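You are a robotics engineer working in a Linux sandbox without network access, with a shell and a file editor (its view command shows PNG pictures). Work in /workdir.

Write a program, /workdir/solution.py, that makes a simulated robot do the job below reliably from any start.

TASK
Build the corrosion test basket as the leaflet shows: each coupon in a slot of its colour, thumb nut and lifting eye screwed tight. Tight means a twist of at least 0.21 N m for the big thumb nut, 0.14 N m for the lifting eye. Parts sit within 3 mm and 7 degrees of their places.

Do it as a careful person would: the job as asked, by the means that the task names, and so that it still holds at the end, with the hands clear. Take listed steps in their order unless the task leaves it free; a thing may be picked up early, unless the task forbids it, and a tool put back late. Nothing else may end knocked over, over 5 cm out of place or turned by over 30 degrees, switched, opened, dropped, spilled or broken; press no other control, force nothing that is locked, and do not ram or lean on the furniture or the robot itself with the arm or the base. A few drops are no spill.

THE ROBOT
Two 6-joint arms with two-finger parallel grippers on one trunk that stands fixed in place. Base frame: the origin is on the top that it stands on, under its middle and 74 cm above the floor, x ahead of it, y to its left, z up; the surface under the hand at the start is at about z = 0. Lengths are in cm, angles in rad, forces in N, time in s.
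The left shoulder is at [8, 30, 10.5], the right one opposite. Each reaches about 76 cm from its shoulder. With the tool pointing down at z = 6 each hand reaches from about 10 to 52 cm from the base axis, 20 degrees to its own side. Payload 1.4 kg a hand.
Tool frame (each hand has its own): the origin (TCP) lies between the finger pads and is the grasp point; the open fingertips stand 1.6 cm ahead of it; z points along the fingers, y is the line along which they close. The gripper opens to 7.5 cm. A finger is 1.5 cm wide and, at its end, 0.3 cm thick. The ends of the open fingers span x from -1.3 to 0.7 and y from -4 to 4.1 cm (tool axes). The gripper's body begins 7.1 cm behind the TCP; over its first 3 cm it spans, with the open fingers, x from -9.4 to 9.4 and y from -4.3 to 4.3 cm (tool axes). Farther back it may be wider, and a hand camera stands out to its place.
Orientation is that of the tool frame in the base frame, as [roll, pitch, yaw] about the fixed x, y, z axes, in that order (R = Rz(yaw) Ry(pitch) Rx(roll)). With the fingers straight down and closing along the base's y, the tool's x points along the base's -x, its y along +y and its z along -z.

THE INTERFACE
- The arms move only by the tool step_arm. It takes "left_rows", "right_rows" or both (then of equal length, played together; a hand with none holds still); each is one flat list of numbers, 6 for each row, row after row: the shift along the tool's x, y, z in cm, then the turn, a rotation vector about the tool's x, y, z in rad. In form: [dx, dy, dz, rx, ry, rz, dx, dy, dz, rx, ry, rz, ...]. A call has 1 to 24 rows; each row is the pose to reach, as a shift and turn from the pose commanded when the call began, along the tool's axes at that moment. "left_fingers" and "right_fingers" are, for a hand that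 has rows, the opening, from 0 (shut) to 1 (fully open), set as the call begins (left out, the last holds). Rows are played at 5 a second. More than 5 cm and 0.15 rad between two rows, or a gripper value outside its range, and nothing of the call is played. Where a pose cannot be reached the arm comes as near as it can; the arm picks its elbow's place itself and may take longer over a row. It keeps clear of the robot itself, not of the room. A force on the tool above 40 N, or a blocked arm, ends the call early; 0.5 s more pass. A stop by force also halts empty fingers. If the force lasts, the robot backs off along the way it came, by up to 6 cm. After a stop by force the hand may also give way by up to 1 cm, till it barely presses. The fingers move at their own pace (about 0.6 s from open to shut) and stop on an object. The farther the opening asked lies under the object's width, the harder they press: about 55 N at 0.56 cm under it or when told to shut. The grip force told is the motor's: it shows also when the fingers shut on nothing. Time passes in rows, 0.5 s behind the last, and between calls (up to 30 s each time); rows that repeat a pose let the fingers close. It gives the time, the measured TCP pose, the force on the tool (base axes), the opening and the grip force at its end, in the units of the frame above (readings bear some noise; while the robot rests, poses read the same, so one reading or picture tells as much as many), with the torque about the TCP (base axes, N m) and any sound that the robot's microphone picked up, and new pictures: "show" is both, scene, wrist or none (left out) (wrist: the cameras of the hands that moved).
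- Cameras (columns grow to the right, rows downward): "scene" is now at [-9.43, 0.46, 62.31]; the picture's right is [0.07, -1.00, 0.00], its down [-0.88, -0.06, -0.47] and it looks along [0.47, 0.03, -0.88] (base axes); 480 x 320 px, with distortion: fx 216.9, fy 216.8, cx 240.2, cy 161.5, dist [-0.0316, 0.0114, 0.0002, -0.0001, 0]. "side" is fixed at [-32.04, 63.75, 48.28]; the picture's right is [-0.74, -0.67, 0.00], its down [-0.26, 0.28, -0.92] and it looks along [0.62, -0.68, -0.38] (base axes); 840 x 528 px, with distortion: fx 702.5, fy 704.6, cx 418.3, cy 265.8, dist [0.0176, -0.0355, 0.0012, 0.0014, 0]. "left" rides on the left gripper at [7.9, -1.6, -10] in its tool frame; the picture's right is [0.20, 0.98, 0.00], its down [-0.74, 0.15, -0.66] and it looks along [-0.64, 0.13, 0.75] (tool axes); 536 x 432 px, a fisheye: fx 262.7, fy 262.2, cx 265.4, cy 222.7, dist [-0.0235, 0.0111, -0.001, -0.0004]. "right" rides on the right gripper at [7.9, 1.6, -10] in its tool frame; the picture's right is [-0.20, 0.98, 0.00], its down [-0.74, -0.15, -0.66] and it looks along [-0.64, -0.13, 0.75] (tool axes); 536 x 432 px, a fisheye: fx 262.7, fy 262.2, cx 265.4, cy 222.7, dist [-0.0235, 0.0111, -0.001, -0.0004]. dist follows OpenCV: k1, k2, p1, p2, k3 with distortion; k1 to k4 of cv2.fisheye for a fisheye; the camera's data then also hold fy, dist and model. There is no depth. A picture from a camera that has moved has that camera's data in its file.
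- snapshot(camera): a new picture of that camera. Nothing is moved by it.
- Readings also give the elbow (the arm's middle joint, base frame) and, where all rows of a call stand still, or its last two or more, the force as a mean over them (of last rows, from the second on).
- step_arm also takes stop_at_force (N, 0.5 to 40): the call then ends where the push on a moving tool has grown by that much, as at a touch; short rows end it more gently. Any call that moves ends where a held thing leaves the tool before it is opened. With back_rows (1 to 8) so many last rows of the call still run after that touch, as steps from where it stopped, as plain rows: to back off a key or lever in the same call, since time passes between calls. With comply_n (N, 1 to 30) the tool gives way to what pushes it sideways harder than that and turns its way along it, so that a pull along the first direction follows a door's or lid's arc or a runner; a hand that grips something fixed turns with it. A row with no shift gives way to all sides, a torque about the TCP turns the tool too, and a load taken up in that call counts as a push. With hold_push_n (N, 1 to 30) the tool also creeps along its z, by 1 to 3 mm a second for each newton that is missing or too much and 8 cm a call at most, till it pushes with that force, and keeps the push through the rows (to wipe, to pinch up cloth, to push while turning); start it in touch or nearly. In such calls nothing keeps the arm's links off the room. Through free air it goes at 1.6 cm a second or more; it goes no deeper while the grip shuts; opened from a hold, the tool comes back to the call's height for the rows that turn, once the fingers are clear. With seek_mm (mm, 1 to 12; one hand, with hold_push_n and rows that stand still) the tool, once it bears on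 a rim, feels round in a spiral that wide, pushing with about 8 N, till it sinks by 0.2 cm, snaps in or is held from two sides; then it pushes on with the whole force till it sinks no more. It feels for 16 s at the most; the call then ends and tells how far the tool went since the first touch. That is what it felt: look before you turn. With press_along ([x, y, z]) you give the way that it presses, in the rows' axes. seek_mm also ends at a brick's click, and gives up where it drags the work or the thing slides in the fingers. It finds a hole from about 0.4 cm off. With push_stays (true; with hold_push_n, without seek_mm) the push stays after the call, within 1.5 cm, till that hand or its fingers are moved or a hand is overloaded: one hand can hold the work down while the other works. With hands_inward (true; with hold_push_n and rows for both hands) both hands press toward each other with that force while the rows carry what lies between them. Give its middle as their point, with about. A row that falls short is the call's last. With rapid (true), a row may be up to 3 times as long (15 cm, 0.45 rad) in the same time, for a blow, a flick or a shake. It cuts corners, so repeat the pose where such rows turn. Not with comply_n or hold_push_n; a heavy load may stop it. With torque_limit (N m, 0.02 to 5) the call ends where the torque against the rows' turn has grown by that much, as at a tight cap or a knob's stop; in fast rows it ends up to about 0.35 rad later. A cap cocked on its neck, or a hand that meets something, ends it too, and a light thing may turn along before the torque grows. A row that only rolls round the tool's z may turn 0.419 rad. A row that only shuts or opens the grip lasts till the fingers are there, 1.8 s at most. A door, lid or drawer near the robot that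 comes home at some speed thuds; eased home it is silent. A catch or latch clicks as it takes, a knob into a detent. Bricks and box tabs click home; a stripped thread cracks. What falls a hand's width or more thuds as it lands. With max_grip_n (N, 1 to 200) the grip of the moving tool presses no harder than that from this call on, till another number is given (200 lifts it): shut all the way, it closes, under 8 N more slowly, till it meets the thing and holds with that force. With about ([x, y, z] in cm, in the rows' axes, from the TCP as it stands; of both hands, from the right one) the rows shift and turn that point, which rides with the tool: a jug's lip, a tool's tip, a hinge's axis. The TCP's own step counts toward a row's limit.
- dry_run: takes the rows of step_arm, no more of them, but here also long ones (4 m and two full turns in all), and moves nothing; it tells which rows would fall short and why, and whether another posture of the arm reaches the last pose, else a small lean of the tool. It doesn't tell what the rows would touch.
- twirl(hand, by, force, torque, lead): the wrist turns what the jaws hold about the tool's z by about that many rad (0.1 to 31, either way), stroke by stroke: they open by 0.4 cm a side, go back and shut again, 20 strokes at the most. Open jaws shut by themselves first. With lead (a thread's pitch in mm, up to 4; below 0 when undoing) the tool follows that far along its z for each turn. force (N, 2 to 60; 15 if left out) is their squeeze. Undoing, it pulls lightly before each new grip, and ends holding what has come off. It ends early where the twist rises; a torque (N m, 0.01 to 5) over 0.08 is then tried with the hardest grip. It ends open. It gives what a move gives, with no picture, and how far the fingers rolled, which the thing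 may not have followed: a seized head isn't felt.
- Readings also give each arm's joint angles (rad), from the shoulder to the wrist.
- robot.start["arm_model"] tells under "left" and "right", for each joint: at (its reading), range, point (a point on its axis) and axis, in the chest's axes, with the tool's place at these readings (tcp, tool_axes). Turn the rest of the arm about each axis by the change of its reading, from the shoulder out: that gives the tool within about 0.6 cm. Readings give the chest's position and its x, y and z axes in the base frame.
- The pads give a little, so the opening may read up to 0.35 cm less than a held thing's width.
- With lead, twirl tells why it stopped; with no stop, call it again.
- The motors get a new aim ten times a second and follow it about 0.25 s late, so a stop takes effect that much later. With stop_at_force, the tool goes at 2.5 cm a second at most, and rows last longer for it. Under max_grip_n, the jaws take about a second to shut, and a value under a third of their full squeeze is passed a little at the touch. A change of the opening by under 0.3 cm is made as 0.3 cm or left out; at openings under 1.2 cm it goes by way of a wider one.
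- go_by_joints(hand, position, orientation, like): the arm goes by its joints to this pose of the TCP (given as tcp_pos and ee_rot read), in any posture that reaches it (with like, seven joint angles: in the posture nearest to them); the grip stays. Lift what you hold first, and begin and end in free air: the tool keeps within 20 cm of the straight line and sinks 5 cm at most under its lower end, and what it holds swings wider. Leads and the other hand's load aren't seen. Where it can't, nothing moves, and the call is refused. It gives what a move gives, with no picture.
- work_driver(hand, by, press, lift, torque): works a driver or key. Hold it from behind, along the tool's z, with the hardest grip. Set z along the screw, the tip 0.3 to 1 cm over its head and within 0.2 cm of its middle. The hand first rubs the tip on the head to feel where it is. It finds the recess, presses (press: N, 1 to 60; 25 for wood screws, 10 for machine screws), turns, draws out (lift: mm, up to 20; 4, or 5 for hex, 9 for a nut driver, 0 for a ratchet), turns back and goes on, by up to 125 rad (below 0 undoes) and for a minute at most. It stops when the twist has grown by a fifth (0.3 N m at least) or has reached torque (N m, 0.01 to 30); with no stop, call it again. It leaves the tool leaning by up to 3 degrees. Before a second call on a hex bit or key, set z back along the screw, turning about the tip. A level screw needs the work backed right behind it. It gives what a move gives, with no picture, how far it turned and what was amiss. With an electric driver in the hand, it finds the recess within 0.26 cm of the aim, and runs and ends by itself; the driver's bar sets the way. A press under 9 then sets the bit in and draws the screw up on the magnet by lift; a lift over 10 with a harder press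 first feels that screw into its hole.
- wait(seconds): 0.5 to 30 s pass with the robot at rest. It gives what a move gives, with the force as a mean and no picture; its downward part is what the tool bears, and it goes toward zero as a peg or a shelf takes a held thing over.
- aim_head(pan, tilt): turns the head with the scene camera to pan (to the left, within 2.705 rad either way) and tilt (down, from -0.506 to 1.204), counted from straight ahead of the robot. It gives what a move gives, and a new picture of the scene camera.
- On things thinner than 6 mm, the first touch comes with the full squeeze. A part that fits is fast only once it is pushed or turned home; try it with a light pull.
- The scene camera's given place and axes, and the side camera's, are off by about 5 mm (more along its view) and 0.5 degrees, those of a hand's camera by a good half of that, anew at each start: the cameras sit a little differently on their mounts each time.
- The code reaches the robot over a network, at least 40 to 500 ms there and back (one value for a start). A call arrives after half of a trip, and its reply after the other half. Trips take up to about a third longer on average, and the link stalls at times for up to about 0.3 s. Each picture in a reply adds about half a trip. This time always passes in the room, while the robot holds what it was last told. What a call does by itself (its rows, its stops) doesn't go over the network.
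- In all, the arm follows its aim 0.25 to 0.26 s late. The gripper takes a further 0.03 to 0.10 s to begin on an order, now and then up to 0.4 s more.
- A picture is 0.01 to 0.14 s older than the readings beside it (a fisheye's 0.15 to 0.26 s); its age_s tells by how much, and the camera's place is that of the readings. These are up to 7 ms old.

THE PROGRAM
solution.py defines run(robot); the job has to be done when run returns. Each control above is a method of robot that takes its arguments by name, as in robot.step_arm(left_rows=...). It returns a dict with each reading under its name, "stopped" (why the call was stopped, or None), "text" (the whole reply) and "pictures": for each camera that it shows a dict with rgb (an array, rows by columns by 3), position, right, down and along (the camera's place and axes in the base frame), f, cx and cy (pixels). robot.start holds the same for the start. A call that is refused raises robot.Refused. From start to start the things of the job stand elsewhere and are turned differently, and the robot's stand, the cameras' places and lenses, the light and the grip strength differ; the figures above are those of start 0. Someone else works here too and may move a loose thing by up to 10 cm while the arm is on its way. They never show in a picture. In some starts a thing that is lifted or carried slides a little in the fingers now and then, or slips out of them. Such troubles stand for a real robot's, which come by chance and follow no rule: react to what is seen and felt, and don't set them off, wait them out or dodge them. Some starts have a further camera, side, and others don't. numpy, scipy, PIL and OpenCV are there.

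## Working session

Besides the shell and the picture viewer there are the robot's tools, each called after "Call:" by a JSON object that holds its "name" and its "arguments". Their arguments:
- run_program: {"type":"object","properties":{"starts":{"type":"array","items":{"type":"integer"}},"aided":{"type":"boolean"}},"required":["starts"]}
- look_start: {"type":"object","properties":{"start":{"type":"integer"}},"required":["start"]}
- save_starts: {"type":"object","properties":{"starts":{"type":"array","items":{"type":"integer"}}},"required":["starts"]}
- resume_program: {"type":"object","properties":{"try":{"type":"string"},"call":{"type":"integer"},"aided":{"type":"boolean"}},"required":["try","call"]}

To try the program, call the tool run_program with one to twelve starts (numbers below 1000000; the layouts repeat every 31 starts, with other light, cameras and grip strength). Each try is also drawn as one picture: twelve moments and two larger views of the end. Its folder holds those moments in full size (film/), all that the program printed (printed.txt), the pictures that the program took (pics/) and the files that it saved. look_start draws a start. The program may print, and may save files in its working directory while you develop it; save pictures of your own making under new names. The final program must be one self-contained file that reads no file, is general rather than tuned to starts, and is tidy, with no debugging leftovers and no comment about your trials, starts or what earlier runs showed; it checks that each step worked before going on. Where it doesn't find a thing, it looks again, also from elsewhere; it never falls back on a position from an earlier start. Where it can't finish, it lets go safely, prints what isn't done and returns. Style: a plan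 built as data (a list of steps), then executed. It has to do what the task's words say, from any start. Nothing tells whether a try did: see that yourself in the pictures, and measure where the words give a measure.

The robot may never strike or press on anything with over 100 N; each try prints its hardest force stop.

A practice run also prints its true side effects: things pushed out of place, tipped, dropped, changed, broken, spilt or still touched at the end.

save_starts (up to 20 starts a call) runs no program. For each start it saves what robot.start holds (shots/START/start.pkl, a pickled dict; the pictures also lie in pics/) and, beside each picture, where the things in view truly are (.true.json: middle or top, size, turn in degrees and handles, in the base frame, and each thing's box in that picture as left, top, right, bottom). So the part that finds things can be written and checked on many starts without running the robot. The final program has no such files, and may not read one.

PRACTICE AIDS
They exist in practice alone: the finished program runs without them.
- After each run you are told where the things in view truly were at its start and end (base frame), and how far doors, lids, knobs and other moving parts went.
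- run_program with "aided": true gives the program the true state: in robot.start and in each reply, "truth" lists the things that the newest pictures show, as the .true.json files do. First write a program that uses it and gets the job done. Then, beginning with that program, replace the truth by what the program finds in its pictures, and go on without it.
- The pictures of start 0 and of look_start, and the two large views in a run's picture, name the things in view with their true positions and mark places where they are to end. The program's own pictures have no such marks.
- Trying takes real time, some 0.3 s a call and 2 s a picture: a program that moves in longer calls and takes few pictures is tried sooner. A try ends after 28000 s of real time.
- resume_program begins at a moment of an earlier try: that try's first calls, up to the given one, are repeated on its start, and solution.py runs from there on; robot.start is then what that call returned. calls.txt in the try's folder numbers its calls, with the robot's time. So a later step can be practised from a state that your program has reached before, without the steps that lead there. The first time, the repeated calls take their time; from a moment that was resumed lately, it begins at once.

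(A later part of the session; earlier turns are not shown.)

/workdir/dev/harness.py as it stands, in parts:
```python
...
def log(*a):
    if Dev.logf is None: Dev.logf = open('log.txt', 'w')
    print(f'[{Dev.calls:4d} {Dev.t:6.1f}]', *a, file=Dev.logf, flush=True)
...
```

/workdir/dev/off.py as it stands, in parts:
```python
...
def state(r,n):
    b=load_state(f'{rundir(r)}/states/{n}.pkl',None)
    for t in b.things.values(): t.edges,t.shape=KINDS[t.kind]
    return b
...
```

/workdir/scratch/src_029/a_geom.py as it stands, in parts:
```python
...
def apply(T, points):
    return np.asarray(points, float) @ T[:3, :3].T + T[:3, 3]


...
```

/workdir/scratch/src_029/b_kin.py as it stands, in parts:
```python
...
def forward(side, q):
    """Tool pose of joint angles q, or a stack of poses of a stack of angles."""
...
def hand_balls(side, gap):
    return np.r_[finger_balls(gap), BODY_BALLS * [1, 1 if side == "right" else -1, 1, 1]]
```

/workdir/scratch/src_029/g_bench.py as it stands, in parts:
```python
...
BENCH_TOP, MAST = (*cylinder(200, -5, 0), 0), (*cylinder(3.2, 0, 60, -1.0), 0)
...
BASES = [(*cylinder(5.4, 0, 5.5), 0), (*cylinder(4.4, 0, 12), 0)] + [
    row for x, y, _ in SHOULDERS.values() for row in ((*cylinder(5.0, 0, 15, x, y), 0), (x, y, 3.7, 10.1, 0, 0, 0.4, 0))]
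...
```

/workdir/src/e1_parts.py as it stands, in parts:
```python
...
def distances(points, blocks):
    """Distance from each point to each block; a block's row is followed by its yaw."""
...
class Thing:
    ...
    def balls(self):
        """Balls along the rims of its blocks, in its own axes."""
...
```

```bash
cd /workdir && cat tools/L.sh tools/S.sh && cat dev/harness.py dev/trace.py dev/r1.py && grep -a -n TROUBLE runs/029_start71/log.txt | cut -c1-200
```

```text
#!/bin/bash
# L.sh run [from-line] [count]: compact log
f=$(ls -d /workdir/runs/*$1 | tail -1)/log.txt
sed -E 's/ +/ /g; s/\[ /[/g; s/ \]/]/g; s/=route \[\[.*\]\] (left|right) to/go \1/' $f | tail -n +${2:-1} | head -${3:-1000} | cut -c1-${W:-230}
#!/bin/bash
# S.sh run state-pattern [count]: log from the line that matches
W=${W:-200} /workdir/tools/L.sh $1 | awk -v p="$2" 'index($0,p){f=1} f' | grep -v "^\[[0-9. ]*\] \.*\(go \|look_at\|locate\|review\|fetch\)" | head -${3:-60}


# ======== development harness (not part of the final program) ========
import os, pickle, time, traceback, sys
from PIL import Image
np.set_printoptions(precision=2, suppress=True, linewidth=170)
class Dev:
    calls = 0; t = 0; truth = {}; n = 0; logf = None; reply = None
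def log(*a):
    if Dev.logf is None: Dev.logf = open('log.txt', 'w')
    print(f'[{Dev.calls:4d} {Dev.t:6.1f}]', *a, file=Dev.logf, flush=True)
def tw(T): return twist(T) * [1, 1, 1, 57.3, 57.3, 57.3]
class Wrapped:
    def __init__(s, robot): s.r = robot; s.start = robot.start; s.Refused = robot.Refused; s.note(robot.start)
    def note(s, r):
        Dev.t = r.get('time_s', Dev.t); Dev.reply = r
        for t in r.get('truth') or []: Dev.truth.setdefault(t['name'], []); 
        if r.get('truth'):
            for n in {t['name'] for t in r['truth']}: Dev.truth[n] = [t for t in r['truth'] if t['name'] == n]
    def __getattr__(s, name):
        def call(**kw):
            r = getattr(s.r, name)(**kw); Dev.calls += 1; s.note(r)
            extra = [l for l in r['text'].split('\n') if not any(l.startswith(p) for p in ('time_s', 'left_', 'right_', 'chest', 'head', 'left joints', 'right joints', 'pictures', 'truth'))]
            if r.get('stopped') or (extra and name != 'snapshot'): log('  !', name, r.get('stopped'), '|', ' / '.join(extra)[:500])
            return r
        return call
_fit = fit
def fit(view, model, guess, spread, screens=(), *a, **k):
    f = _fit(view, model, guess, spread, screens, *a, **k)
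    who = sys._getframe(1); label = who.f_code.co_name + '_' + str(who.f_locals.get('name') or getattr(who.f_locals.get('thing'), 'name', '')).replace(' ', '')
    Dev.n += 1
    log(f'  fit{Dev.n} {label} share {f.share:.2f} n {f.count} moved', tw(inv(guess) @ f.pose))
    try:
        e = placed(inv(view.pose) @ f.pose, visible_edges(view, model, f.pose, screens))
        uv, _, off, h = find_edges(view, e, 1.5)
        lo = np.maximum(uv.min(0) - 20, 0).astype(int); hi = np.minimum(uv.max(0) + 20, view.rgb.shape[1::-1]).astype(int)
        sc = min(8, 520 / max(hi - lo))
        im = cv2.resize(view.rgb[lo[1]:hi[1], lo[0]:hi[0]].astype(np.uint8), None, fx=sc, fy=sc, interpolation=cv2.INTER_CUBIC)
        for p, ok in zip(uv, (h > 5) & (abs(off) < .6)):
            q = (p - lo + .5) * sc - .5
            cv2.circle(im, (int(q[0] * 16), int(q[1] * 16)), 18, (0, 255, 0) if ok else (255, 0, 255), -1, cv2.LINE_AA, 4)
        cv2.putText(im, f'{Dev.n} {label}', (3, 14), 0, .5, (255, 255, 0), 1)
        os.makedirs('fits', exist_ok=True); Image.fromarray(im).save(f'fits/{Dev.n:03d}.jpg', quality=88)
    except Exception as ex: log('  no overlay', ex)
    return f
class _P(pickle.Pickler):
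    def persistent_id(s, o): return 'robot' if isinstance(o, Wrapped) else None
def dump(obj, path):
    class P(pickle.Pickler):
        def reducer_override(s, o):
            if isinstance(o, type) or type(o).__name__ == 'function':
                if globals().get(o.__name__) is o and o.__module__ == __name__: return (getattr, (_NS, o.__name__))
            return NotImplemented
        def persistent_id(s, o): return 'robot' if isinstance(o, Wrapped) else 'ns' if o is _NS else None
    with open(path, 'wb') as f: P(f).dump((obj, Dev.calls))
def save_state(obj, tag=''):
    os.makedirs('states', exist_ok=True); dump(obj, f'states/{Dev.calls}.pkl'); log('STATE', Dev.calls, tag)
class _NSC:
    def __getattr__(s, n): return globals()[n]
_NS = _NSC()
def load_state(path, robot):
    class U(pickle.Unpickler):
        def persistent_load(s, pid): return robot if pid == 'robot' else _NS
    obj, Dev.calls = U(open(path, 'rb')).load()
    return obj
TRUE_NAMES = {'foot': 'basket foot', 'carrier': 'slotted carrier', 'keeper': 'keeper disc', 'sleeve': 'spacer sleeve', 'nut': 'big thumb nut', 'eye': 'lifting eye', 'washer': 'thick washer'}
def true_pose(name):
    if name == 'rack':
        w = Dev.truth['thick washer'][0]; yaw = (w['yaw'] + 90) * DEG
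        return at(*w['centre'][:2], 0, yaw) @ at(10.5, 3.2)
    t = Dev.truth[TRUE_NAMES[name]][0]
    return at(*t['centre'][:2], t['foot_top_z'][0], t['yaw'] * DEG)
def truth_line(*names):
    return '; '.join(f"{n} {t['centre']} yaw {t['yaw']} tilt {t['tilt']}" for n in names for t in Dev.truth.get(TRUE_NAMES.get(n, n), []))

# ---- tracing
def _desc(x):
    if isinstance(x, Thing): return x.name
    if isinstance(x, Arm): return x.side
    if isinstance(x, Step): return f'<{x.action} {x.part}>'
    if isinstance(x, Grip): return f'grip({x.merit:.1f} {x.arm.side if x.arm else None} w{x.handle.width if x.arm else 0} lean {np.arcsin(-x.hold[2, 0]) / DEG if x.arm else 0:.0f}/{180 - tilt_of(x.hold) / DEG if x.arm else 0:.0f} to {x.bearer.name if x.bearer else None})'
    if isinstance(x, np.ndarray): return str(x[:3, 3]) if x.shape == (4, 4) else str(x) if x.size < 8 else '..'
    if isinstance(x, (list, tuple)): return '[' + ','.join(_desc(y) for y in x[:4]) + ']'
    if isinstance(x, float): return f'{x:.2f}'
    if isinstance(x, (View, Survey)): return ''
    return str(x)
Dev.depth = 0
def _trace(cls, name, after=None, enter=True):
    f = getattr(cls, name)
    def g(self, *a, **k):
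        if enter: log('.' * Dev.depth + name, *[_desc(x) for x in a])
        Dev.depth += 1
        try: r = f(self, *a, **k)
        finally: Dev.depth -= 1
        if after: log('.' * Dev.depth + '=' + name, _desc(r), after(self, *a))
        return r
    setattr(cls, name, g)
def nearest_truth(thing):
    names = [TRUE_NAMES[thing.kind]] if thing.kind in TRUE_NAMES else ['guard rod'] if thing.kind == 'guard' else [c + ' coupon' for c in ('copper', 'brass', 'steel')] if thing.kind == 'coupon' else []
    l = [t for n in names for t in Dev.truth.get(n, [])]
    return min(l, key=lambda t: norm(np.array(t['centre']) - thing.middle)) if l else None
def where(thing):
    T = thing.pose; s = f'{thing.name} est {T[:3, 3]} yaw {yaw_of(T) / DEG:.1f} tilt {tilt_of(T) / DEG:.1f}'
    if isinstance(thing.bearer, Arm): s += f' inhand {thing.local[:3, 3]}'
    elif thing.bearer: s += f' local {tw(thing.local)}'
    t = nearest_truth(thing)
    if t: s += f" TRUE {t['centre']} z0 {t['foot_top_z'][0]} yaw {t['yaw']} tilt {t['tilt']}"
    return s
def armline(arm):
    T = arm.pose
    return f'tcp {T[:3, 3]} lean {180 - tilt_of(T) / DEG:.0f} gap {arm.gap} F {arm.force} lag {np.round((arm.aim - arm.read) * 1000).astype(int)}'
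for _n in ('survey', 'look_at', 'locate', 'review', 'fetch', 'take_aim', 'insert', 'put_down', 'hunt', 'fit', 'stand', 'screw', 'recover'): _trace(Builder, _n)
_trace(Builder, 'pick', lambda s, t, g: armline(g.arm))
_trace(Builder, 'inspect', lambda s, t, xy: where(t))
_trace(Silhouettes, 'find', lambda s, *a: '', False)
_trace(Builder, 'let_go')
_trace(Builder, 'push_to', lambda s, arm, t, seat, h, p: f'to {h:.2f} rel {tw(inv(seat) @ t.pose)} F {arm.force}', False)
_trace(Eyes, 'see', lambda s, arm, v, t: arm.side + ' ' + where(t), False)
_trace(Arm, 'settle', lambda s, T, p=AXIS, *a: f'miss {s.miss(T, p)} rot {tw(inv(T) @ s.pose)[3:]} droop {np.round(s.droop * 1000).astype(int)}', False)
_trace(Arm, 'fingers', lambda s, *a: armline(s), False)
_trace(Bench, 'route', lambda s, arm, goal, *a: f'{arm.side} to {goal[:3, 3]} lean {180 - tilt_of(goal) / DEG:.0f}', False)
_trace(Builder, 'sweep', lambda s, arm, *a: armline(arm) + f' M {arm.torque[2]} tw {arm.twisting():.2f}', False)
_trace(Planner, 'station', lambda s, *a: '', False)
_ti = Trouble.__init__
def _tinit(s, *a): _ti(s, *a); log('TROUBLE', *a)
Trouble.__init__ = _tinit
View.__getstate__ = lambda s: {**s.__dict__, 'rgb': cv2.imencode('.png', s.rgb.astype(np.uint8))[1]}
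View.__setstate__ = lambda s, d: s.__dict__.update({**d, 'rgb': cv2.imdecode(d['rgb'], 1).astype(np.float32)})
_see = Eyes.see
def _see_saved(self, arm, view, thing):
    if sys._getframe(1).f_code.co_name != 'see' and not os.environ.get('OFFLINE'):
        os.makedirs('sees', exist_ok=True); c, self.bench.clutter = self.bench.clutter, None
        dump((self, arm, view, thing, Dev.truth), f'sees/{Dev.n + 1}.pkl'); self.bench.clutter = c
    return _see(self, arm, view, thing)
Eyes.see = _see_saved
def evaluate(robot):
    robot.snapshot(camera='scene')
    if not Dev.truth: return 'no truth'
    F = true_pose('foot'); out = []
    def rel(t): return apply(inv(F), [*t['centre'][:2], t['foot_top_z'][0]])
    for n, z in (('carrier', 1.5), ('sleeve', 5.1), ('keeper', 9.1), ('washer', 11.5), ('nut', 12.0), ('eye', 13.6)):
        t = Dev.truth[TRUE_NAMES[n]][0]; d = rel(t) - [0, 0, z]
        if norm(d) > .2 or t['tilt'] > 3: out.append(f"{n} off {d} tilt {t['tilt']}")
    for n in ('copper coupon', 'brass coupon', 'steel coupon', 'guard rod'):
        for t in Dev.truth[n]:
            p = rel(t); a = np.arctan2(p[1], p[0]) / DEG % 360
            if abs(norm(p[:2]) - (4.6 if n[0] == 'g' else 3.6)) > .3 or abs(p[2] - 1.9) > .15 or t['tilt'] > 5: out.append(f"{n} at {p} tilt {t['tilt']}")
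            log(n, p, round(a), t['tilt'])
    return '; '.join(out) or 'ALL IN PLACE'
def go_on(robot, b, first):
    try:
        for step in PLAN[first:]:
            save_state(b, f'{PLAN.index(step)} {step.action} {step.part}')
            b.perform(step)
        b.perform(CLEAR_HANDS); save_state(b, 'end')
        e = evaluate(robot); log('EVAL', e); print(e)
    except Exception as e: log(traceback.format_exc()); print('FAIL', step.action, step.part, repr(e))
    print('t', Dev.t, 'calls', Dev.calls)
def run(robot):
    robot = Wrapped(robot); go_on(robot, Builder(robot, PLAN), 0)
762:[ 489  955.2] TROUBLE the nut is not seen in its place
926:[ 613 1192.4] TROUBLE the eye is not seen in its place
1001:[ 711 1432.3] TROUBLE cannot make out the foot
1005:[ 713 1436.3] TROUBLE no hand can turn the eye
1009:[ 715 1439.3] TROUBLE no hand can turn the eye
1013:[ 717 1442.3] TROUBLE no hand can turn the eye
1017:[ 719 1445.3] TROUBLE no hand can turn the eye
```

```bash
cd /workdir && cat dev/off.py dev/p1.py dev/p4.py dev/p5.py dev/d5.py dev/d3.py dev/slip.py dev/r4.py dev/res.py
```

```text
# offline replay of saved sightings: exec this, then see_case(run, n)
import sys,glob,os
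os.environ['OFFLINE']='1'
exec(''.join(open(f).read() for f in sorted(glob.glob('/workdir/src/*.py'))+['/workdir/dev/harness.py','/workdir/dev/trace.py']))
os.makedirs('/workdir/runs/000_off',exist_ok=True); os.chdir('/workdir/runs/000_off'); Dev.logf=sys.stdout
def rundir(r): return sorted(glob.glob(f'/workdir/runs/*{r}'))[-1]
def case(r,n):
    eyes,arm,view,thing,Dev.truth=load_state(f'{rundir(r)}/sees/{n}.pkl',None)
    for t in eyes.bench.things.values(): t.edges,t.shape=KINDS[t.kind]
    for a in eyes.bench.arms.values(): a.__dict__.setdefault('shunned',[])
    return eyes,arm,view,thing
def state(r,n):
    b=load_state(f'{rundir(r)}/states/{n}.pkl',None)
    for t in b.things.values(): t.edges,t.shape=KINDS[t.kind]
    return b
if __name__=='__main__' and len(sys.argv)>2 and sys.argv[0].endswith('off.py'):
    for n in sys.argv[2:]:
        eyes,arm,view,thing=case(sys.argv[1],n); eyes.see(arm,view,thing)
exec(open('/workdir/dev/lib.py').read())
class R: pass
def world(s):
    r=R(); r.start=pickle.load(open(f'/workdir/shots/{s}/start.pkl','rb')); b=Bench(r); T=truth(s)
    for k in LOOKS:
        P=tpose(T,k)
        b.add(k,at_rest(k,P)[0])
    S=Survey(View(r.start['pictures']['scene'])); S.explain(b.obstacles()[len(BASES)+2:],2.5)
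    taken=S.mask(0.,'white')&(MAP[...,0]>42)&(np.abs(MAP[...,1])<24)
    taken=cv2.morphologyEx(taken.astype(np.uint8),cv2.MORPH_OPEN,disc(1.3)); b.clutter=CELL*cv2.distanceTransform(1-taken,cv2.DIST_L2,5)
    return b
def desc(g,T):
    if not g.merit: return '-'
    G=T@g.hold; q=inverse(g.arm.side,G); lean=np.arcsin(-G[2,0])/DEG
    return f'{g.arm.side[0]}{g.merit:.1f}({lean:.0f})'
if __name__=='__main__':
  for s in map(int,sys.argv[1:]):
    b=world(s); P=Planner(b); steps=PLAN[3:]; t0=time.time(); foot=b.things['foot']
    g,c=P.station(steps); pre=''
    while c>20 and len(pre)<60 and (cl:=P.clearing(steps)): cl[0].local=cl[1].goal; pre+=f'clear {cl[0].name} to {cl[1].goal[:2,3]} '; g,c=P.station(steps)
    out=pre+f'{s} t{time.time()-t0:.0f} cost {c:.1f} {foot.pose[:2,3]} '
    if g: foot.local=g.goal; out+=f'-> {g.goal[:2,3]} {desc(g,g.goal)} '
    for st in steps:
        t=b.things[st.part]; goal=b.things[st.on].pose@st.seat
        if st.action=='screw': g=P.stroke(t,goal); out+=' scr:'+desc(g,goal); t.local=st.seat; continue
        G=lambda: Goal(goal,b.things[st.on],st.depth+.8); g=P.choose(t,G()); out+=' '+t.kind[:2]+':'
        for _ in range(3):
            if g.merit and g.bearer is not b.things[st.on]:
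                out+='via'+desc(g,t.pose)
                if g.bearer: t.local,t.bearer=inv(g.bearer.pose)@g.goal,g.bearer
                else: b.add(t.name,g.goal)
                g=P.choose(t,G())
        out+=desc(g,g.goal); t.local,t.bearer=st.seat,b.things[st.on]
    print(out,flush=True)
exec(open('/workdir/dev/off.py').read().split("if __name__")[0])
np.set_printoptions(linewidth=220,precision=2,suppress=True)
for a in sys.argv[1:]:
    b=state(*a.split(':')); P=b.planner; foot=b.things['foot']; st=PLAN[-1]; T=foot.pose@st.seat; h=TURNING_HANDLES['eye']
    print(a,foot.pose[:3,3])
    for arm in b.arms:
        print(arm.side,'offsets',b.bench.calibration.state[b.bench.calibration.slots[arm.side]][:6]/DEG,'shunned',len(arm.shunned))
        for row in range(len(h.holds)):
            if not h.usable[row].any(): continue
            s=arm.slack(T@h.holds[row]); half=np.min([np.roll(s,k) for k in range(-6,7)],0); i=half.argmax()
            m=P.rate(arm,b.things['eye'],h,T,0.0,np.tile(h.usable.any(1)[:,None],24),STROKE_GAP-h.width)[row]
            q=arm.reading_for(inverse(arm.side,T@h.holds[row][np.arange(i-6,i+7)%24]))
            print(' row',row,'best half-turn slack %.2f'%half.max(),'merit',np.min([np.roll(m,k) for k in range(-6,7)],0).max().round(2),'lo',(q-JOINT_LOW).min(0),'hi',(JOINT_HIGH-q).min(0))
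exec(open('/workdir/dev/off.py').read().split("if __name__")[0])
b=state('029_start66',426); P=b.planner; st=PLAN[16]; t=b.things['nut']; foot=b.things['foot']
for k in range(3):
    g=P.choose(t,Goal(foot.pose@st.seat,foot,st.depth+.8)); arm=g.arm
    for rise in (g.handle.hover,0):
        T=moved(t.pose@g.hold,rise*UP); q=arm.reading_for(inverse(arm.side,T)); balls=hand_balls(arm.side,5.0)
        blocks=np.array([MAST]+BASES); pts=apply(T,balls[:,:3]); d=distances(pts,blocks)-balls[:,3:]
        i,j=np.unravel_index(d.argmin(),d.shape)
        print(T[:3,3],'q',q,'min room',d.min().round(2),balls[i],pts[i],blocks[j])
    arm.shunned.append(arm.reading_for(inverse(arm.side,moved(t.pose@g.hold,g.handle.hover*UP))))
# d5.py PATTERN [runs]: replay all sightings whose fits match, print best share and offsets
exec(open('/workdir/dev/off.py').read().split("if __name__")[0])
import re,io
pat=sys.argv[1]; out=[]
for f in sorted(glob.glob(f'/workdir/runs/{sys.argv[2] if len(sys.argv)>2 else "029"}_start*/log.txt')):
    d=os.path.dirname(f); have=sorted(int(os.path.basename(x)[:-4]) for x in glob.glob(d+'/sees/*.pkl'))
    ns=sorted({max(h for h in have if h<=int(n)) for n in re.findall(r'fit(\d+) '+pat,open(f,errors='ignore').read())})
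    for n in ns[:int(os.environ.get('MAX',4))]:
        eyes,arm,view,thing=case(os.path.basename(d),n); T0=thing.pose; Dev.logf=s=io.StringIO(); ok=eyes.see(arm,view,thing)
        sh=[float(x) for x in re.findall(pat+r'\S* share (\S+)',s.getvalue())]
        print(os.path.basename(d),n,ok,max(sh,default=0),tw(inv(T0)@thing.pose),flush=True); out.append(max(sh,default=0))
print('mean',np.mean(out))
# d3.py RUN PIC STATE : survey for the built foot
exec(open('/workdir/dev/off.py').read().split("if __name__")[0])
import json
def scene(r,pic):
    d=rundir(r); j=json.load(open(f'{d}/pics/{pic}_scene.json')); j['rgb']=np.array(Image.open(f'{d}/pics/{pic}_scene.png').convert('RGB'))
    return View(j)
r,pic,st=sys.argv[1:4]
b=state(r,st); S=Survey(scene(r,pic)); S.explain(BASES)
S.explain([row for t in b.things.values() if t.root.name!='foot' for row in t.blocks()])
top=max(p.middle[2] for p in b.bench.family(b.things['foot']) if p.kind in('carrier','keeper'))
print(b.things['foot'].pose[:3,3],top,[(T[:2,3],round(float(l),2)) for T,l in S.candidates('foot',top)])
pal=np.array([(90,120,160),(60,80,100),(255,255,255),(170,170,170),(40,40,40),(0,0,255),(160,0,160),(255,160,0),(0,160,0)],np.uint8)
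Image.fromarray(np.hstack([S.view.rgb.astype(np.uint8),pal[S.colours]])).resize((1920,640),0).save('/workdir/scratch/a.png')
# ---- simulated slips: Dev.slips maps a part's name to the number of commands after the grip at which it is let go
Dev.slips = {}; Dev.fuse = None
_play = Arm.play
def _play_slip(self, commands, opening=None, **options):
    if Dev.fuse is not None and Dev.fuse[0] is self and opening is None:
        commands = np.array(commands)
        if len(commands) > Dev.fuse[1]:
            k, Dev.fuse = Dev.fuse[1], None
            if k: _play(self, commands[:k], **options)
            try: _play(self, np.r_[commands[k:k + 2]], self.gap + 0.45)
            except Trouble: pass
            _play(self, [self.aim] * 3, 0)
            self.aim_known = True
            log('SIMULATED SLIP at', self.pose[:3, 3])
            raise Trouble('simulated slip')
        Dev.fuse[1] -= len(commands)
    return _play(self, commands, opening, **options)
Arm.play = _play_slip
_fits = Handle.fits
def _fits_slip(self, gap):
    f = sys._getframe(1)
    if f.f_code.co_name == 'pick' and f.f_locals['thing'].name in Dev.slips and _fits(self, gap):
        Dev.fuse = [f.f_locals['arm'], Dev.slips.pop(f.f_locals['thing'].name)]
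    return _fits(self, gap)
Handle.fits = _fits_slip
def go_on(robot, b, first):
    for step in PLAN[first:]:
        try:
            save_state(b, f'{PLAN.index(step)} {step.action} {step.part}')
            b.perform(step)
        except Exception as e:
            log(traceback.format_exc()); print('FAIL', step.action, step.part, repr(e))
            if not isinstance(e, Trouble) or b.bench.held() or step.part.split()[0] not in ('coupon', 'guard', 'washer'): break
    else:
        b.perform(CLEAR_HANDS); save_state(b, 'end')
        e = evaluate(robot); log('EVAL', e); print(e)
    print('t', Dev.t, 'calls', Dev.calls)
def run(robot):
    rng = np.random.default_rng(int(abs(robot.start['left_tcp_pos'][0]) * 1000 + robot.start['right_tcp_pos'][2] * 100))
    names = ['sleeve', *[f'coupon {i + 1}' for i in rng.choice(6, 2, replace=False)], f'guard rod {rng.integers(1, 4)}', 'washer', 'nut', 'eye']
    Dev.slips = {n: int(rng.integers(7, 17)) for n in names}; print(Dev.slips)
    robot = Wrapped(robot); go_on(robot, Builder(robot, PLAN), 0)
def resume(robot, path):
    robot = Wrapped(robot); b = load_state(path, robot)
    for t in b.things.values(): t.edges, t.shape = KINDS[t.kind]
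    b.plan = PLAN
    return robot, b
```

```bash
cd /workdir && W=190 tools/L.sh 029_start71 735 280 | grep -v "fit[0-9]* \|go \(left\|right\)" | head -150
```

```text
[469 928.5] .=sweep None tcp [26.91 3.05 14.06] lean 10 gap 3.03 F [0.4 0.9 0.3] lag [1 -3 2 -3 1 -6] M 0.04 tw 0.02
[470 930.1] .=sweep None tcp [26.97 3.18 14.06] lean 10 gap 3.03 F [-2.5 2.8 0.2] lag [-1 -3 2 -4 3 -7] M 0.02 tw 0.02
[471 931.7] .=sweep None tcp [27.13 3.24 14.06] lean 10 gap 3.03 F [-1.2 1.2 2.1] lag [-2 -2 1 -1 1 -8] M 0.03 tw 0.02
[472 933.3] .=sweep None tcp [27.21 3.14 14.07] lean 10 gap 3.03 F [-0.5 0.6 -0.5] lag [0 -1 0 3 1 -19] M 0.08 tw 0.11
[473 934.5] .=fingers None tcp [27.22 3.13 14.07] lean 10 gap 5.2 F [-0.3 -0.7 -0.1] lag [-1 -2 1 2 1 -16]
[474 937.7] .=sweep None tcp [27.08 2.86 14.] lean 10 gap 5.2 F [-1.1 -0.8 -0.2] lag [-1 -3 0 6 2 1] M -0.02 tw -0.04
[475 939.1] .=fingers None tcp [27.09 2.99 14.] lean 10 gap 3.03 F [0.2 -0.3 -0.2] lag [-4 -2 -1 3 2 3]
[476 940.3] .=sweep None tcp [27.04 2.97 14.] lean 10 gap 3.03 F [-1.2 -0.6 0.2] lag [-2 -4 0 -2 1 -17] M 0.07 tw 0.09
[477 941.9] .=sweep None tcp [27.02 3.15 13.99] lean 10 gap 3.03 F [-1.2 0. 0.] lag [-6 -4 0 -7 -2 -52] M 0.43 tw 0.45
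[478 943.1] .=fingers None tcp [27.01 3.24 13.99] lean 10 gap 5.24 F [0.2 0.2 -0.3] lag [-4 -5 1 -6 -1 -7]
[480 944.9] ..=see False left foot est [27.15 2.99 -0.] yaw -5.5 tilt 0.2 TRUE [27.7, 3.4, 7.4] z0 0.0 yaw -14.0 tilt 0
[480 944.9] .=see False left nut est [27.11 2.98 12.] yaw -13.5 tilt 0.2 local [0. 0. 12. 0. 0. -8.02] TRUE [27.7, 3.4, 12.7] z0 12.1 yaw 39.0 tilt 0
[480 944.9] .look_at nut [left] 3
[482 947.3] ...=see False left foot est [27.15 2.99 -0.] yaw -5.5 tilt 0.2 TRUE [27.7, 3.4, 7.4] z0 0.0 yaw -14.0 tilt 0
[482 947.3] ..=see False left nut est [27.11 2.98 12.] yaw -13.5 tilt 0.2 local [0. 0. 12. 0. 0. -8.02] TRUE [27.7, 3.4, 12.7] z0 12.1 yaw 39.0 tilt 0
[485 950.5] ...=see False left foot est [27.15 2.99 -0.] yaw -5.5 tilt 0.2 TRUE [27.7, 3.4, 7.4] z0 0.0 yaw -14.0 tilt 0
[485 950.5] ..=see False left nut est [27.11 2.98 12.] yaw -13.5 tilt 0.2 local [0. 0. 12. 0. 0. -8.02] TRUE [27.7, 3.4, 12.7] z0 12.1 yaw 39.0 tilt 0
[488 955.2] ...=see False left foot est [27.1 3. 0.] yaw -5.3 tilt 0.0 TRUE [27.7, 3.4, 7.4] z0 0.0 yaw -14.0 tilt 0
[488 955.2] ..=see False left nut est [27.1 3. 12.] yaw -13.3 tilt 0.0 local [0. 0. 12. 0. 0. -8.02] TRUE [27.7, 3.4, 12.7] z0 12.1 yaw 39.0 tilt 0
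[489 955.2] TROUBLE the nut is not seen in its place
[489 955.2] recover <screw nut>
[490 957.0] .=fingers None tcp [23.22 3.48 19.76] lean 30 gap 7.51 F [0.4 0.7 -0.2] lag [0 -5 5 -1 -3 -6]
[491 958.6] screw <screw nut>
[493 961.4] .=see True left foot est [27.25 3.1 -0.01] yaw -7.1 tilt 0.1 TRUE [27.7, 3.4, 7.4] z0 0.0 yaw -14.0 tilt 0
[495 966.0] .=settle None miss [0.05 -0.03 0.] rot [0.14 -0.14 -0.1] droop [0 -5 4 -1 -1 -4]
[496 967.4] .=fingers None tcp [27.17 3.06 13.82] lean 10 gap 3.09 F [1.1 -1.8 1.] lag [-1 -4 1 1 -1 -3]
[497 969.0] .=sweep None tcp [27.34 3.11 13.82] lean 10 gap 3.09 F [-1.5 1.9 -0.2] lag [-6 -5 2 1 -8 -54] M 0.37 tw 0.42
[498 970.2] .=fingers None tcp [27.3 3.25 13.84] lean 10 gap 5.17 F [1.4 0.1 0.] lag [-4 -4 1 1 -9 -14]
[500 972.0] ..=see True left foot est [27.46 3.14 -0.04] yaw -3.0 tilt 0.1 TRUE [28.0, 3.4, 7.4] z0 0.0 yaw -52.0 tilt 0
[500 972.0] .=see True left nut est [27.47 3.11 11.96] yaw -3.0 tilt 0.1 local [0. 0. 12. 0. 0. -0.] TRUE [28.0, 3.4, 12.7] z0 12.1 yaw -2.0 tilt 0
[500 972.0] ..review
[501 972.0] ..pick eye grip(1.6 left w2.1 lean -70/110 to None)
[501 972.0] ...=route None left to [1.18 -9.68 5.01] lean 7
[501 972.0] ...=route None left to [1.18 -9.68 5.01] lean 7
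[503 979.4] ...=see True left eye est [2.03 -11.1 1.66] yaw -137.2 tilt 103.0 TRUE [1.4, -9.4, 0.8] z0 -0.7 yaw -137.0 tilt 104
[504 981.5] ...=settle None miss [-0. -0.02 0.29] rot [0.2 -0.36 0.04] droop [0 -5 4 -1 -1 -4]
[505 983.7] ...=fingers None tcp [1.58 -10.59 2.82] lean 7 gap 2.01 F [0.5 1.9 -0.5] lag [0 3 3 -1 -2 -3]
[506 985.7] ..=pick None tcp [1.6 -10.59 5.35] lean 7 gap 2.01 F [0. 3.3 -2.1] lag [0 -13 -5 12 -4 -3]
[506 985.7] ..put_down eye
[506 985.7] ...=route None left to [13.5 -3.07 5.57] lean 7
[506 985.7] ...=route None left to [13.5 -3.07 5.57] lean 7
[506 985.7] ...=route None left to [13.5 -3.07 5.57] lean 7
[508 992.5] ...=see True left eye est [13.6 -3.86 4.56] yaw -179.8 tilt 102.7 inhand [-0.86 0. 1.03] TRUE [14.3, -1.5, 3.9] z0 2.3 yaw -179.0 tilt 103
[509 995.3] ...let_go eye
[511 997.5] ....=fingers None tcp [13.6 -3.2 2.68] lean 6 gap 3.03 F [-0.3 0.5 0.1] lag [-1 -6 6 -1 0 -4]
[512 999.9] ...locate eye
[512 999.9] ....look_at eye [left,right]
[514 1002.8] .....=see True left eye est [13.7 -4.28 1.56] yaw 179.3 tilt 103.0 TRUE [14.3, -1.6, 0.9] z0 -0.8 yaw -180.0 tilt 104
[514 1002.8] ..review
[515 1002.8] ..pick eye grip(1.9 right w3.1 lean 90/90 to foot)
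[520 1025.2] ...=see True right eye est [13.75 -4.19 1.46] yaw -179.4 tilt 103.0 TRUE [14.3, -1.6, 0.9] z0 -0.8 yaw -180.0 tilt 104
[522 1029.5] ...=settle None miss [0.03 0.01 0.06] rot [-0.05 -0.29 -0.1] droop [-2 -4 1 0 0 0]
[523 1031.7] ...=fingers None tcp [13.73 -0.94 1.9] lean 13 gap 3.2 F [-0.1 0.3 0.4] lag [-1 -2 0 2 -1 1]
[524 1033.7] ..=pick None tcp [13.8 -1.05 4.6] lean 13 gap 3.2 F [0.1 0.1 -0.8] lag [0 -14 -2 6 0 -1]
[524 1033.7] .insert eye 0.70 0.00
[524 1033.7] ..take_aim eye 0.70
[527 1040.9] ...=see True right eye est [27.81 2.92 16.28] yaw 131.8 tilt 1.5 inhand [3.09 0.04 1.13] TRUE [28.2, 3.3, 18.5] z0 16.0 yaw 130.0 tilt 1
[527 1040.9] ...=see True right foot est [27.27 2.95 0.12] yaw -5.4 tilt 0.7 TRUE [28.0, 3.4, 7.4] z0 0.0 yaw -52.0 tilt 0
[530 1047.3] ..=settle None miss [-0.08 0.01 -0.16] rot [-0.32 0.27 -0.14] droop [-3 1 -1 -6 -5 0]
[531 1049.4] ..=push_to 0.60 to -0.30 rel [0.04 -0.14 0.3 -1.06 -0.67 -0.37] F [0.2 -0.6 0.8]
[532 1050.8] ..=push_to 0.47 to -0.45 rel [0.04 -0.21 0.02 -0.8 -0.18 -0.31] F [2.6 3.2 -1.9]
[532 1050.8] .let_go eye
[534 1052.8] ..=fingers None tcp [26.65 2.26 17.23] lean 92 gap 3.98 F [0.3 -0.6 -0.4] lag [-3 -2 -2 -2 -4 -1]
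[536 1054.6] ..=see True right foot est [27.14 2.95 0.07] yaw -5.4 tilt 0.7 TRUE [28.0, 3.4, 7.4] z0 0.0 yaw -52.0 tilt 0
[536 1054.6] .=see True right eye est [27.3 2.92 14.17] yaw 129.6 tilt 0.7 local [-0. 0. 14.1 -0. 0. 135.01] TRUE [28.0, 3.4, 16.5] z0 14.1 yaw 127.0 tilt 0
[536 1054.6] STATE 536 19 screw eye
[536 1054.6] screw <screw eye>
[541 1075.2] .=see True left foot est [27.58 3.17 -0.07] yaw -6.9 tilt 0.5 TRUE [28.0, 3.4, 7.4] z0 0.0 yaw -52.0 tilt 0
[542 1077.7] .=settle None miss [0.02 -0.06 0.1] rot [0.05 -0.27 0.08] droop [1 -4 6 0 -1 -3]
[543 1079.2] .=fingers None tcp [27.52 3.09 15.53] lean 5 gap 2.01 F [-0.1 0.1 -0.4] lag [0 -4 7 0 -3 -1]
[544 1080.8] .=sweep None tcp [27.54 3.12 15.54] lean 5 gap 2.01 F [-0.3 0.1 1.1] lag [-1 -1 6 3 -1 -10] M 0.05 tw 0.05
[545 1082.4] .=sweep None tcp [27.51 3.13 15.52] lean 5 gap 2.01 F [-1.1 0.8 0.6] lag [0 2 1 5 -1 -5] M 0.0 tw -0.01
[546 1083.8] .=fingers None tcp [27.54 3.16 15.52] lean 5 gap 5.2 F [1. -0.8 -0.4] lag [-1 3 1 5 -1 -6]
[547 1087.0] .=sweep None tcp [27.49 3.07 15.27] lean 6 gap 5.2 F [0.1 0.5 -1.] lag [-1 -11 8 -3 -1 -5] M -0.01 tw -0.01
[548 1088.4] .=fingers None tcp [27.46 3.06 15.27] lean 6 gap 2.01 F [-0.3 -0.6 -0.6] lag [0 -11 8 -3 -1 -4]
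[549 1090.0] .=sweep None tcp [27.34 3.18 15.26] lean 5 gap 2.01 F [-2.5 0.7 0.2] lag [-3 -4 -3 1 6 -6] M 0.04 tw 0.02
[550 1091.6] .=sweep None tcp [27.43 3.32 15.26] lean 4 gap 2.01 F [-0.6 0.4 0.5] lag [-4 -3 -3 0 3 -4] M 0.04 tw 0.01
[551 1093.2] .=sweep None tcp [27.51 3.31 15.25] lean 4 gap 2.01 F [-0.7 1.4 -0.4] lag [-1 -6 0 -1 -7 -8] M 0.07 tw 0.04
[552 1094.8] .=sweep None tcp [27.75 3.27 15.22] lean 4 gap 2.01 F [-0.5 0. 0.7] lag [-3 -9 2 4 -10 -11] M 0.06 tw 0.05
[553 1096.0] .=fingers None tcp [27.67 3.22 15.26] lean 4 gap 5.2 F [0.7 -1.4 -0.2] lag [-1 -8 3 2 -10 -12]
[554 1099.2] .=sweep None tcp [27.38 2.98 15.22] lean 5 gap 5.2 F [1. -0.8 0.2] lag [1 -11 6 -1 3 1] M 0.01 tw -0.03
[555 1100.6] .=fingers None tcp [27.41 3. 15.23] lean 5 gap 2.01 F [0.9 -1.6 1.] lag [0 -11 7 -2 3 -1]
[556 1102.2] .=sweep None tcp [27.31 3.18 15.2] lean 5 gap 2.01 F [0.9 0.5 -0.2] lag [-2 -2 -7 4 6 -5] M 0.05 tw 0.02
[557 1103.8] .=sweep None tcp [27.35 3.3 15.22] lean 4 gap 2.01 F [1.9 -1.2 1.] lag [-1 -6 -2 -3 0 -5] M 0.07 tw 0.03
[558 1105.5] .=sweep None tcp [27.53 3.35 15.19] lean 4 gap 2.01 F [-0.4 1.6 -0.8] lag [-2 -11 5 -7 -5 -4] M 0.01 tw -0.01
[559 1107.1] .=sweep None tcp [27.79 3.29 15.25] lean 4 gap 2.01 F [0.4 0.1 -0.3] lag [-3 -12 7 -1 -13 -9] M 0.0 tw 0.01
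[560 1108.3] .=fingers None tcp [27.71 3.25 15.21] lean 4 gap 5.2 F [-0.1 0.2 -0.1] lag [-1 -13 7 -2 -12 -9]
[561 1111.5] .=sweep None tcp [27.43 3.06 15.19] lean 5 gap 5.2 F [-0.4 0.8 -0.3] lag [0 -5 -2 6 -1 -4] M -0.01 tw -0.02
[562 1113.0] .=fingers None tcp [27.43 3.02 15.2] lean 5 gap 2.01 F [1.3 -1.6 -0.5] lag [1 -5 -3 7 1 -2]
[563 1114.6] .=sweep None tcp [27.36 3.17 15.18] lean 5 gap 2.01 F [0.3 2.1 0.1] lag [-1 -2 -8 7 1 -5] M 0.01 tw -0.00
[564 1116.2] .=sweep None tcp [27.42 3.27 15.19] lean 4 gap 2.01 F [-0.7 -0.6 0.1] lag [-3 -6 -2 0 2 -5] M 0.05 tw 0.02
[565 1117.8] .=sweep None tcp [27.54 3.25 15.2] lean 4 gap 2.01 F [0.6 0.3 1.1] lag [0 -12 5 -4 -8 -9] M 0.05 tw 0.04
[566 1119.4] .=sweep None tcp [27.62 3.21 15.2] lean 4 gap 2.01 F [0.5 -0.5 0.3] lag [2 -5 -4 8 -12 -9] M 0.02 tw 0.03
[567 1120.6] .=fingers None tcp [27.67 3.22 15.34] lean 4 gap 5.2 F [-0.1 0.2 -0.6] lag [-1 -6 4 1 -10 -4]
[568 1123.8] .=sweep None tcp [27.39 3.06 15.19] lean 5 gap 5.2 F [1.4 -0.4 -0.3] lag [1 -9 3 -1 1 -4] M 0.01 tw -0.00
[569 1125.2] .=fingers None tcp [27.4 3.02 15.2] lean 5 gap 2.01 F [1.1 -0.6 0.3] lag [1 -10 4 0 1 -5]
[570 1126.8] .=sweep None tcp [27.36 3.12 15.2] lean 5 gap 2.01 F [-0.6 0.6 -0.6] lag [-1 -6 -2 2 3 -5] M 0.05 tw 0.02
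[571 1128.4] .=sweep None tcp [27.39 3.28 15.2] lean 4 gap 2.01 F [0.6 -0.9 -0.4] lag [-2 -5 -3 0 0 -7] M 0.03 tw 0.02
[572 1130.1] .=sweep None tcp [27.53 3.32 15.18] lean 4 gap 2.01 F [0.5 -0.3 -0.6] lag [-1 -9 1 -2 -8 -11] M 0.01 tw 0.03
[573 1131.6] .=sweep None tcp [27.71 3.25 15.2] lean 4 gap 2.01 F [-0.4 0.7 0.3] lag [-2 -8 0 5 -10 -7] M 0.02 tw 0.02
[574 1132.8] .=fingers None tcp [27.72 3.24 15.2] lean 4 gap 5.2 F [0. -1. 0.7] lag [-2 -6 -2 7 -11 -6]
[575 1136.0] .=sweep None tcp [27.38 3.02 15.25] lean 5 gap 5.2 F [0.5 -1.1 0.] lag [1 -9 5 -1 3 0] M -0.01 tw -0.03
[576 1137.6] .=fingers None tcp [27.43 3.03 15.26] lean 5 gap 2.01 F [1.2 -1. 0.5] lag [-1 -9 5 0 3 -1]
[577 1139.2] .=sweep None tcp [27.35 3.2 15.23] lean 5 gap 2.01 F [0. -0.1 0.1] lag [-2 -1 -8 5 3 -7] M 0.03 tw 0.02
[578 1140.8] .=sweep None tcp [27.35 3.29 15.19] lean 4 gap 2.01 F [-1.2 3. -0.1] lag [-1 -8 0 -5 0 -6] M 0.05 tw 0.02
[579 1142.4] .=sweep None tcp [27.51 3.33 15.23] lean 4 gap 2.01 F [0.7 0.5 0.8] lag [0 -9 3 -5 -8 -8] M 0.01 tw 0.02
[580 1144.0] .=sweep None tcp [27.67 3.23 15.25] lean 4 gap 2.01 F [0.6 0. -0.4] lag [0 -6 -1 6 -12 -10] M 0.0 tw 0.02
[581 1145.2] .=fingers None tcp [27.66 3.23 15.24] lean 4 gap 5.2 F [0. -0.8 0.6] lag [0 -7 1 3 -12 -10]
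[582 1148.4] .=sweep None tcp [27.36 3.03 15.25] lean 5 gap 5.2 F [1.3 -1.5 1.2] lag [2 -7 2 1 0 -1] M 0.01 tw -0.02
[583 1149.8] .=fingers None tcp [27.41 2.98 15.24] lean 5 gap 2.01 F [0.9 -1.4 0.7] lag [3 -8 3 3 -1 -2]
[584 1151.4] .=sweep None tcp [27.28 3.21 15.2] lean 5 gap 2.01 F [-0.5 0. -0.5] lag [-2 0 -10 4 6 -7] M 0.03 tw 0.02
[585 1153.0] .=sweep None tcp [27.32 3.35 15.21] lean 4 gap 2.01 F [-1.5 0.2 -0.3] lag [-2 -3 -6 -2 1 -3] M -0.03 tw -0.03
[586 1154.6] .=sweep None tcp [27.53 3.39 15.25] lean 4 gap 2.01 F [1.5 -1.5 1.1] lag [0 -8 3 -6 -12 -5] M 0.0 tw -0.00
[587 1156.2] .=sweep None tcp [27.81 3.32 15.23] lean 4 gap 2.01 F [-1.5 3.2 -0.1] lag [-2 -14 8 -3 -17 -13] M 0.05 tw 0.06
[588 1157.3] .=fingers None tcp [27.67 3.2 15.24] lean 4 gap 5.2 F [0.9 -0.9 0.2] lag [1 -12 7 -1 -12 -11]
[589 1160.6] .=sweep None tcp [27.42 3.01 15.3] lean 5 gap 5.2 F [0.3 -1.4 0.9] lag [1 -11 9 -3 1 0] M -0.01 tw -0.03
[590 1162.1] .=fingers None tcp [27.42 3.01 15.21] lean 5 gap 2.01 F [0.5 -0.7 0.5] lag [1 -10 5 1 1 0]
[591 1163.7] .=sweep None tcp [27.28 3.18 15.19] lean 5 gap 2.01 F [-2. 1.3 0.4] lag [-1 0 -10 6 5 -7] M -0.04 tw -0.02
[592 1165.3] .=sweep None tcp [27.31 3.32 15.18] lean 4 gap 2.01 F [-1.4 2.1 0.3] lag [-1 -6 -4 -3 0 -6] M -0.01 tw -0.01
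[593 1166.9] .=sweep None tcp [27.54 3.39 15.19] lean 4 gap 2.01 F [-0.9 1. -0.3] lag [-3 -6 -2 -1 -7 -10] M 0.05 tw 0.04
[594 1168.5] .=sweep None tcp [27.71 3.24 15.25] lean 4 gap 2.01 F [0.4 -0.9 -0.1] lag [-1 -6 0 5 -12 -8] M 0.04 tw 0.03
[595 1169.7] .=fingers None tcp [27.7 3.25 15.24] lean 4 gap 5.2 F [0.5 0.4 -0.8] lag [-1 -8 1 3 -12 -6]
[596 1172.9] .=sweep None tcp [27.41 2.99 15.31] lean 5 gap 5.2 F [-0.5 0.1 0.1] lag [2 -12 11 -5 1 -3] M 0.03 tw 0.00
[597 1174.3] .=fingers None tcp [27.42 3.01 15.32] lean 5 gap 2.01 F [1.3 -0.5 -0.2] lag [0 -12 11 -5 3 -2]
[598 1175.9] .=sweep None tcp [27.29 3.16 15.33] lean 5 gap 2.01 F [-0.1 0.2 -0.4] lag [1 1 -5 3 0 -9] M 0.05 tw 0.04
[599 1177.5] .=sweep None tcp [27.35 3.29 15.32] lean 4 gap 2.01 F [0.7 -1.1 -0.2] lag [-4 -6 3 -7 0 -28] M 0.12 tw 0.17
[600 1178.7] .=sweep None tcp [27.45 3.24 15.31] lean 4 gap 2.01 F [0.4 -0.3 -0.5] lag [-6 -7 4 -3 2 -26] M 0.2 tw 0.20
[601 1180.0] .=sweep None tcp [27.5 3.17 15.31] lean 5 gap 1.97 F [-0.8 0.4 0.4] lag [-6 -8 6 0 1 -33] M 0.25 tw 0.26
[602 1181.2] .=fingers None tcp [27.54 3.15 15.3] lean 5 gap 5.17 F [-1.3 -0.3 -1.2] lag [-4 -9 7 -1 1 -14]
[604 1183.0] ..=see False left foot est [27.58 3.17 -0.07] yaw -6.9 tilt 0.5 TRUE [28.0, 3.4, 7.4] z0 0.0 yaw -52.0 tilt 0
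[604 1183.0] .=see False left eye est [27.49 3.09 13.53] yaw -67.9 tilt 0.5 local [0. 0. 13.6 0. 0. -61.05] TRUE [28.0, 3.4, 16.0] z0 13.6 yaw 127.0 tilt 0
[604 1183.0] .look_at eye [left] 3
[606 1185.4] ...=see False left foot est [27.58 3.17 -0.07] yaw -6.9 tilt 0.5 TRUE [28.0, 3.4, 7.4] z0 0.0 yaw -52.0 tilt 0
[606 1185.4] ..=see False left eye est [27.49 3.09 13.53] yaw -67.9 tilt 0.5 local [0. 0. 13.6 0. 0. -61.05] TRUE [28.0, 3.4, 16.0] z0 13.6 yaw 127.0 tilt 0
[609 1188.5] ...=see False left foot est [27.58 3.17 -0.07] yaw -6.9 tilt 0.5 TRUE [28.0, 3.4, 7.4] z0 0.0 yaw -52.0 tilt 0
[609 1188.5] ..=see False left eye est [27.49 3.09 13.53] yaw -67.9 tilt 0.5 local [0. 0. 13.6 0. 0. -61.05] TRUE [28.0, 3.4, 16.0] z0 13.6 yaw 127.0 tilt 0
[612 1192.4] ...=see False left foot est [27.58 3.17 -0.07] yaw -6.9 tilt 0.5 TRUE [28.0, 3.4, 7.4] z0 0.0 yaw -52.0 tilt 0
[612 1192.4] ..=see False left eye est [27.49 3.09 13.53] yaw -67.9 tilt 0.5 local [0. 0. 13.6 0. 0. -61.05] TRUE [28.0, 3.4, 16.0] z0 13.6 yaw 127.0 tilt 0
[613 1192.4] TROUBLE the eye is not seen in its place
[613 1192.4] recover <screw eye>
[614 1194.0] .=fingers None tcp [22.73 4.98 21.97] lean 40 gap 7.48 F [1.3 0.8 0.2] lag [1 -2 3 3 -5 0]
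[615 1196.5] screw <screw eye>
[617 1199.7] .=see False left foot est [27.58 3.17 -0.07] yaw -6.9 tilt 0.5 TRUE [28.0, 3.4, 7.4] z0 0.0 yaw -52.0 tilt 0
[617 1199.7] .locate foot
[617 1199.7] ..look_at foot [left,right]
[619 1202.3] ...=see False left foot est [27.58 3.17 -0.07] yaw -6.9 tilt 0.5 TRUE [28.0, 3.4, 7.4] z0 0.0 yaw -52.0 tilt 0
[622 1205.3] ...=see False left foot est [27.58 3.17 -0.07] yaw -6.9 tilt 0.5 TRUE [28.0, 3.4, 7.4] z0 0.0 yaw -52.0 tilt 0
[623 1205.3] ..survey [foot] []
[627 1215.2] ..look_at foot [left,right]
[630 1223.5] ...=see False left foot est [22.8 3.6 0.] yaw -6.9 tilt 0.0 TRUE [28.0, 3.4, 7.4] z0 0.0 yaw -52.0 tilt 0
```

```bash
cd /workdir && grep -a -h "robot's body" runs/02[5-9]*/log.txt | cut -c1-330 | head -20; cat > dev/p6.py <<'E'
exec(open('/workdir/dev/off.py').read().split("if __name__")[0])
for d in sorted(glob.glob('/workdir/runs/02[6-9]_start*')):
    if b"robot's body" not in open(d+'/log.txt','rb').read(): continue
    n=max(int(os.path.basename(x)[:-4]) for x in glob.glob(d+'/states/*.pkl'))
    try: b=state(os.path.basename(d),n)
    except Exception as e: print(d,e); continue
    for arm in b.arms:
        for q in getattr(arm,'shunned',[]):
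            T=forward(arm.side,q); balls=hand_balls(arm.side,5.0); pts=apply(T,balls[:,:3])
            D=distances(pts,np.array([MAST]+BASES))-balls[:,3:]
            print(os.path.basename(d),arm.side,T[:3,3],'q',q,'room',D.min(0),'ball',balls[D.min(1).argmin()])
E
python3 dev/p6.py
```

```text
[ 156  342.9]   ! step_arm None | right hand out of reach, approached as far as the arm can: row 2 (row 2: the arm would meet the robot's body; short by 0.6 cm and 0.0 rad)
[  70  139.4]   ! step_arm None | left hand out of reach, approached as far as the arm can: row 3 (row 3: the arm would meet the robot's body; short by 0.7 cm and 0.0 rad)
[ 428  843.4]   ! step_arm stopped in row 17 (right hand): the arm was blocked (arm near the robot's body); the commanded pose is now the measured one | stops so far: 1 / stopped in row 17 (right hand): the arm was blocked (arm near the robot's body); the commanded pose is now the measured one
[ 428  843.4] TROUBLE the right arm was stopped: stopped in row 17 (right hand): the arm was blocked (arm near the robot's body); the commanded pose is now the measured one
[ 432  848.4]   ! step_arm None | right hand out of reach, approached as far as the arm can: row 3 (row 3: the arm would meet the robot's body; short by 1.2 cm and 0.017 rad) / stops so far: 1
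[ 439  857.8]   ! step_arm None | right hand out of reach, approached as far as the arm can: row 3 (row 3: the arm would meet the robot's body; short by 0.4 cm and 0.0 rad) / stops so far: 1
[ 423  864.3]   ! step_arm None | right hand out of reach, approached as far as the arm can: row 6 (row 6: the arm would meet the robot's body; short by 0.8 cm and 0.0 rad)
[ 434  897.2]   ! step_arm None | left hand out of reach, approached as far as the arm can: row 1 (row 1: the arm would meet the robot's body; short by 0.5 cm and 0.017 rad)
[ 438  902.1]   ! step_arm None | left hand out of reach, approached as far as the arm can: row 3 (row 3: the arm would meet the robot's body; short by 0.6 cm and 0.052 rad)
[ 447  932.1]   ! step_arm None | right hand out of reach, approached as far as the arm can: row 6 (row 6: the arm would meet the robot's body; short by 0.9 cm and 0.0 rad)
[ 365  716.5]   ! step_arm None | left hand out of reach, approached as far as the arm can: row 2 (row 2: the arm would meet the robot's body; short by 0.5 cm and 0.017 rad)
[ 374  729.4]   ! step_arm None | left hand out of reach, approached as far as the arm can: row 2 (row 2: the arm would meet the robot's body; short by 0.5 cm and 0.017 rad)
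026_start11 right [ 14.65 -11.01   4.41] q [ 1.74 -0.5   2.71  0.77 -0.51  1.93] room [ 8.66  6.12  6.99 32.94 28.43  4.21  3.08] ball [-9.6  3.4 -5.5  0.9]
026_start25 left [ 18.26 -14.26   5.06] q [-1.58  0.74  1.29  1.11  0.55 -1.53] room [ 7.29  6.45  7.1  34.54 30.03  5.42  3.87] ball [-9.6  3.4 -5.5  0.9]
029_start66 right [ 15.23 -24.09   3.29] q [ 1.19 -0.34  2.56  1.12 -0.19  0.82] room [11.38 11.32 12.31 36.51 32.65  1.49  3.18] ball [-0.5   3.85 -5.6   1.3 ]
029_start66 right [ 15.36 -24.15   1.39] q [ 1.07 -0.2   2.55  1.02 -0.16  0.68] room [12.59 11.1  12.1  35.57 32.84  2.04  2.33] ball [  8.6    1.75 -10.9    1.9 ]
029_start74 left [  8.66 -14.75   2.27] q [-1.62  0.79  1.14  1.21  0.04 -1.27] room [ 8.26  6.08  6.77 34.81 30.57  4.21  2.34] ball [-0.9   2.72  0.7   0.24]
029_start74 left [  8.47 -14.71   5.23] q [-1.68  0.86  0.95  1.4   0.21 -1.2 ] room [ 8.17  6.91  6.76 35.02 31.52  4.15  4.12] ball [-0.3   2.64  1.42  0.18]
029_start74 right [ 10.05 -14.46   4.99] q [ 2.05 -0.44  2.6   1.07 -0.42  1.42] room [ 8.9   6.91  7.33 35.33 31.56  3.41  4.35] ball [-5.4   3.8  -8.3   1.25]
029_start74 right [  9.78 -14.98   4.89] q [ 1.89 -0.47  2.55  1.11 -0.24  1.51] room [ 8.81  7.14  7.33 35.3  31.65  3.67  3.81] ball [-4.5   3.85 -5.6   1.3 ]
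029_start75 left [ 13.72 -20.12   3.92] q [-1.44  0.78  1.08  0.96  0.25  0.86] room [10.18  9.13  8.76 38.02 34.33  2.78  3.3 ] ball [-0.5  -3.85 -5.6   1.3 ]
029_start75 left [ 13.7  -19.8    3.63] q [-1.42  0.72  1.21  0.8   0.1   0.33] room [ 7.15  5.86  5.36 32.74 29.19  2.16  2.32] ball [-8.2  -3.8  -8.3   1.25]
```

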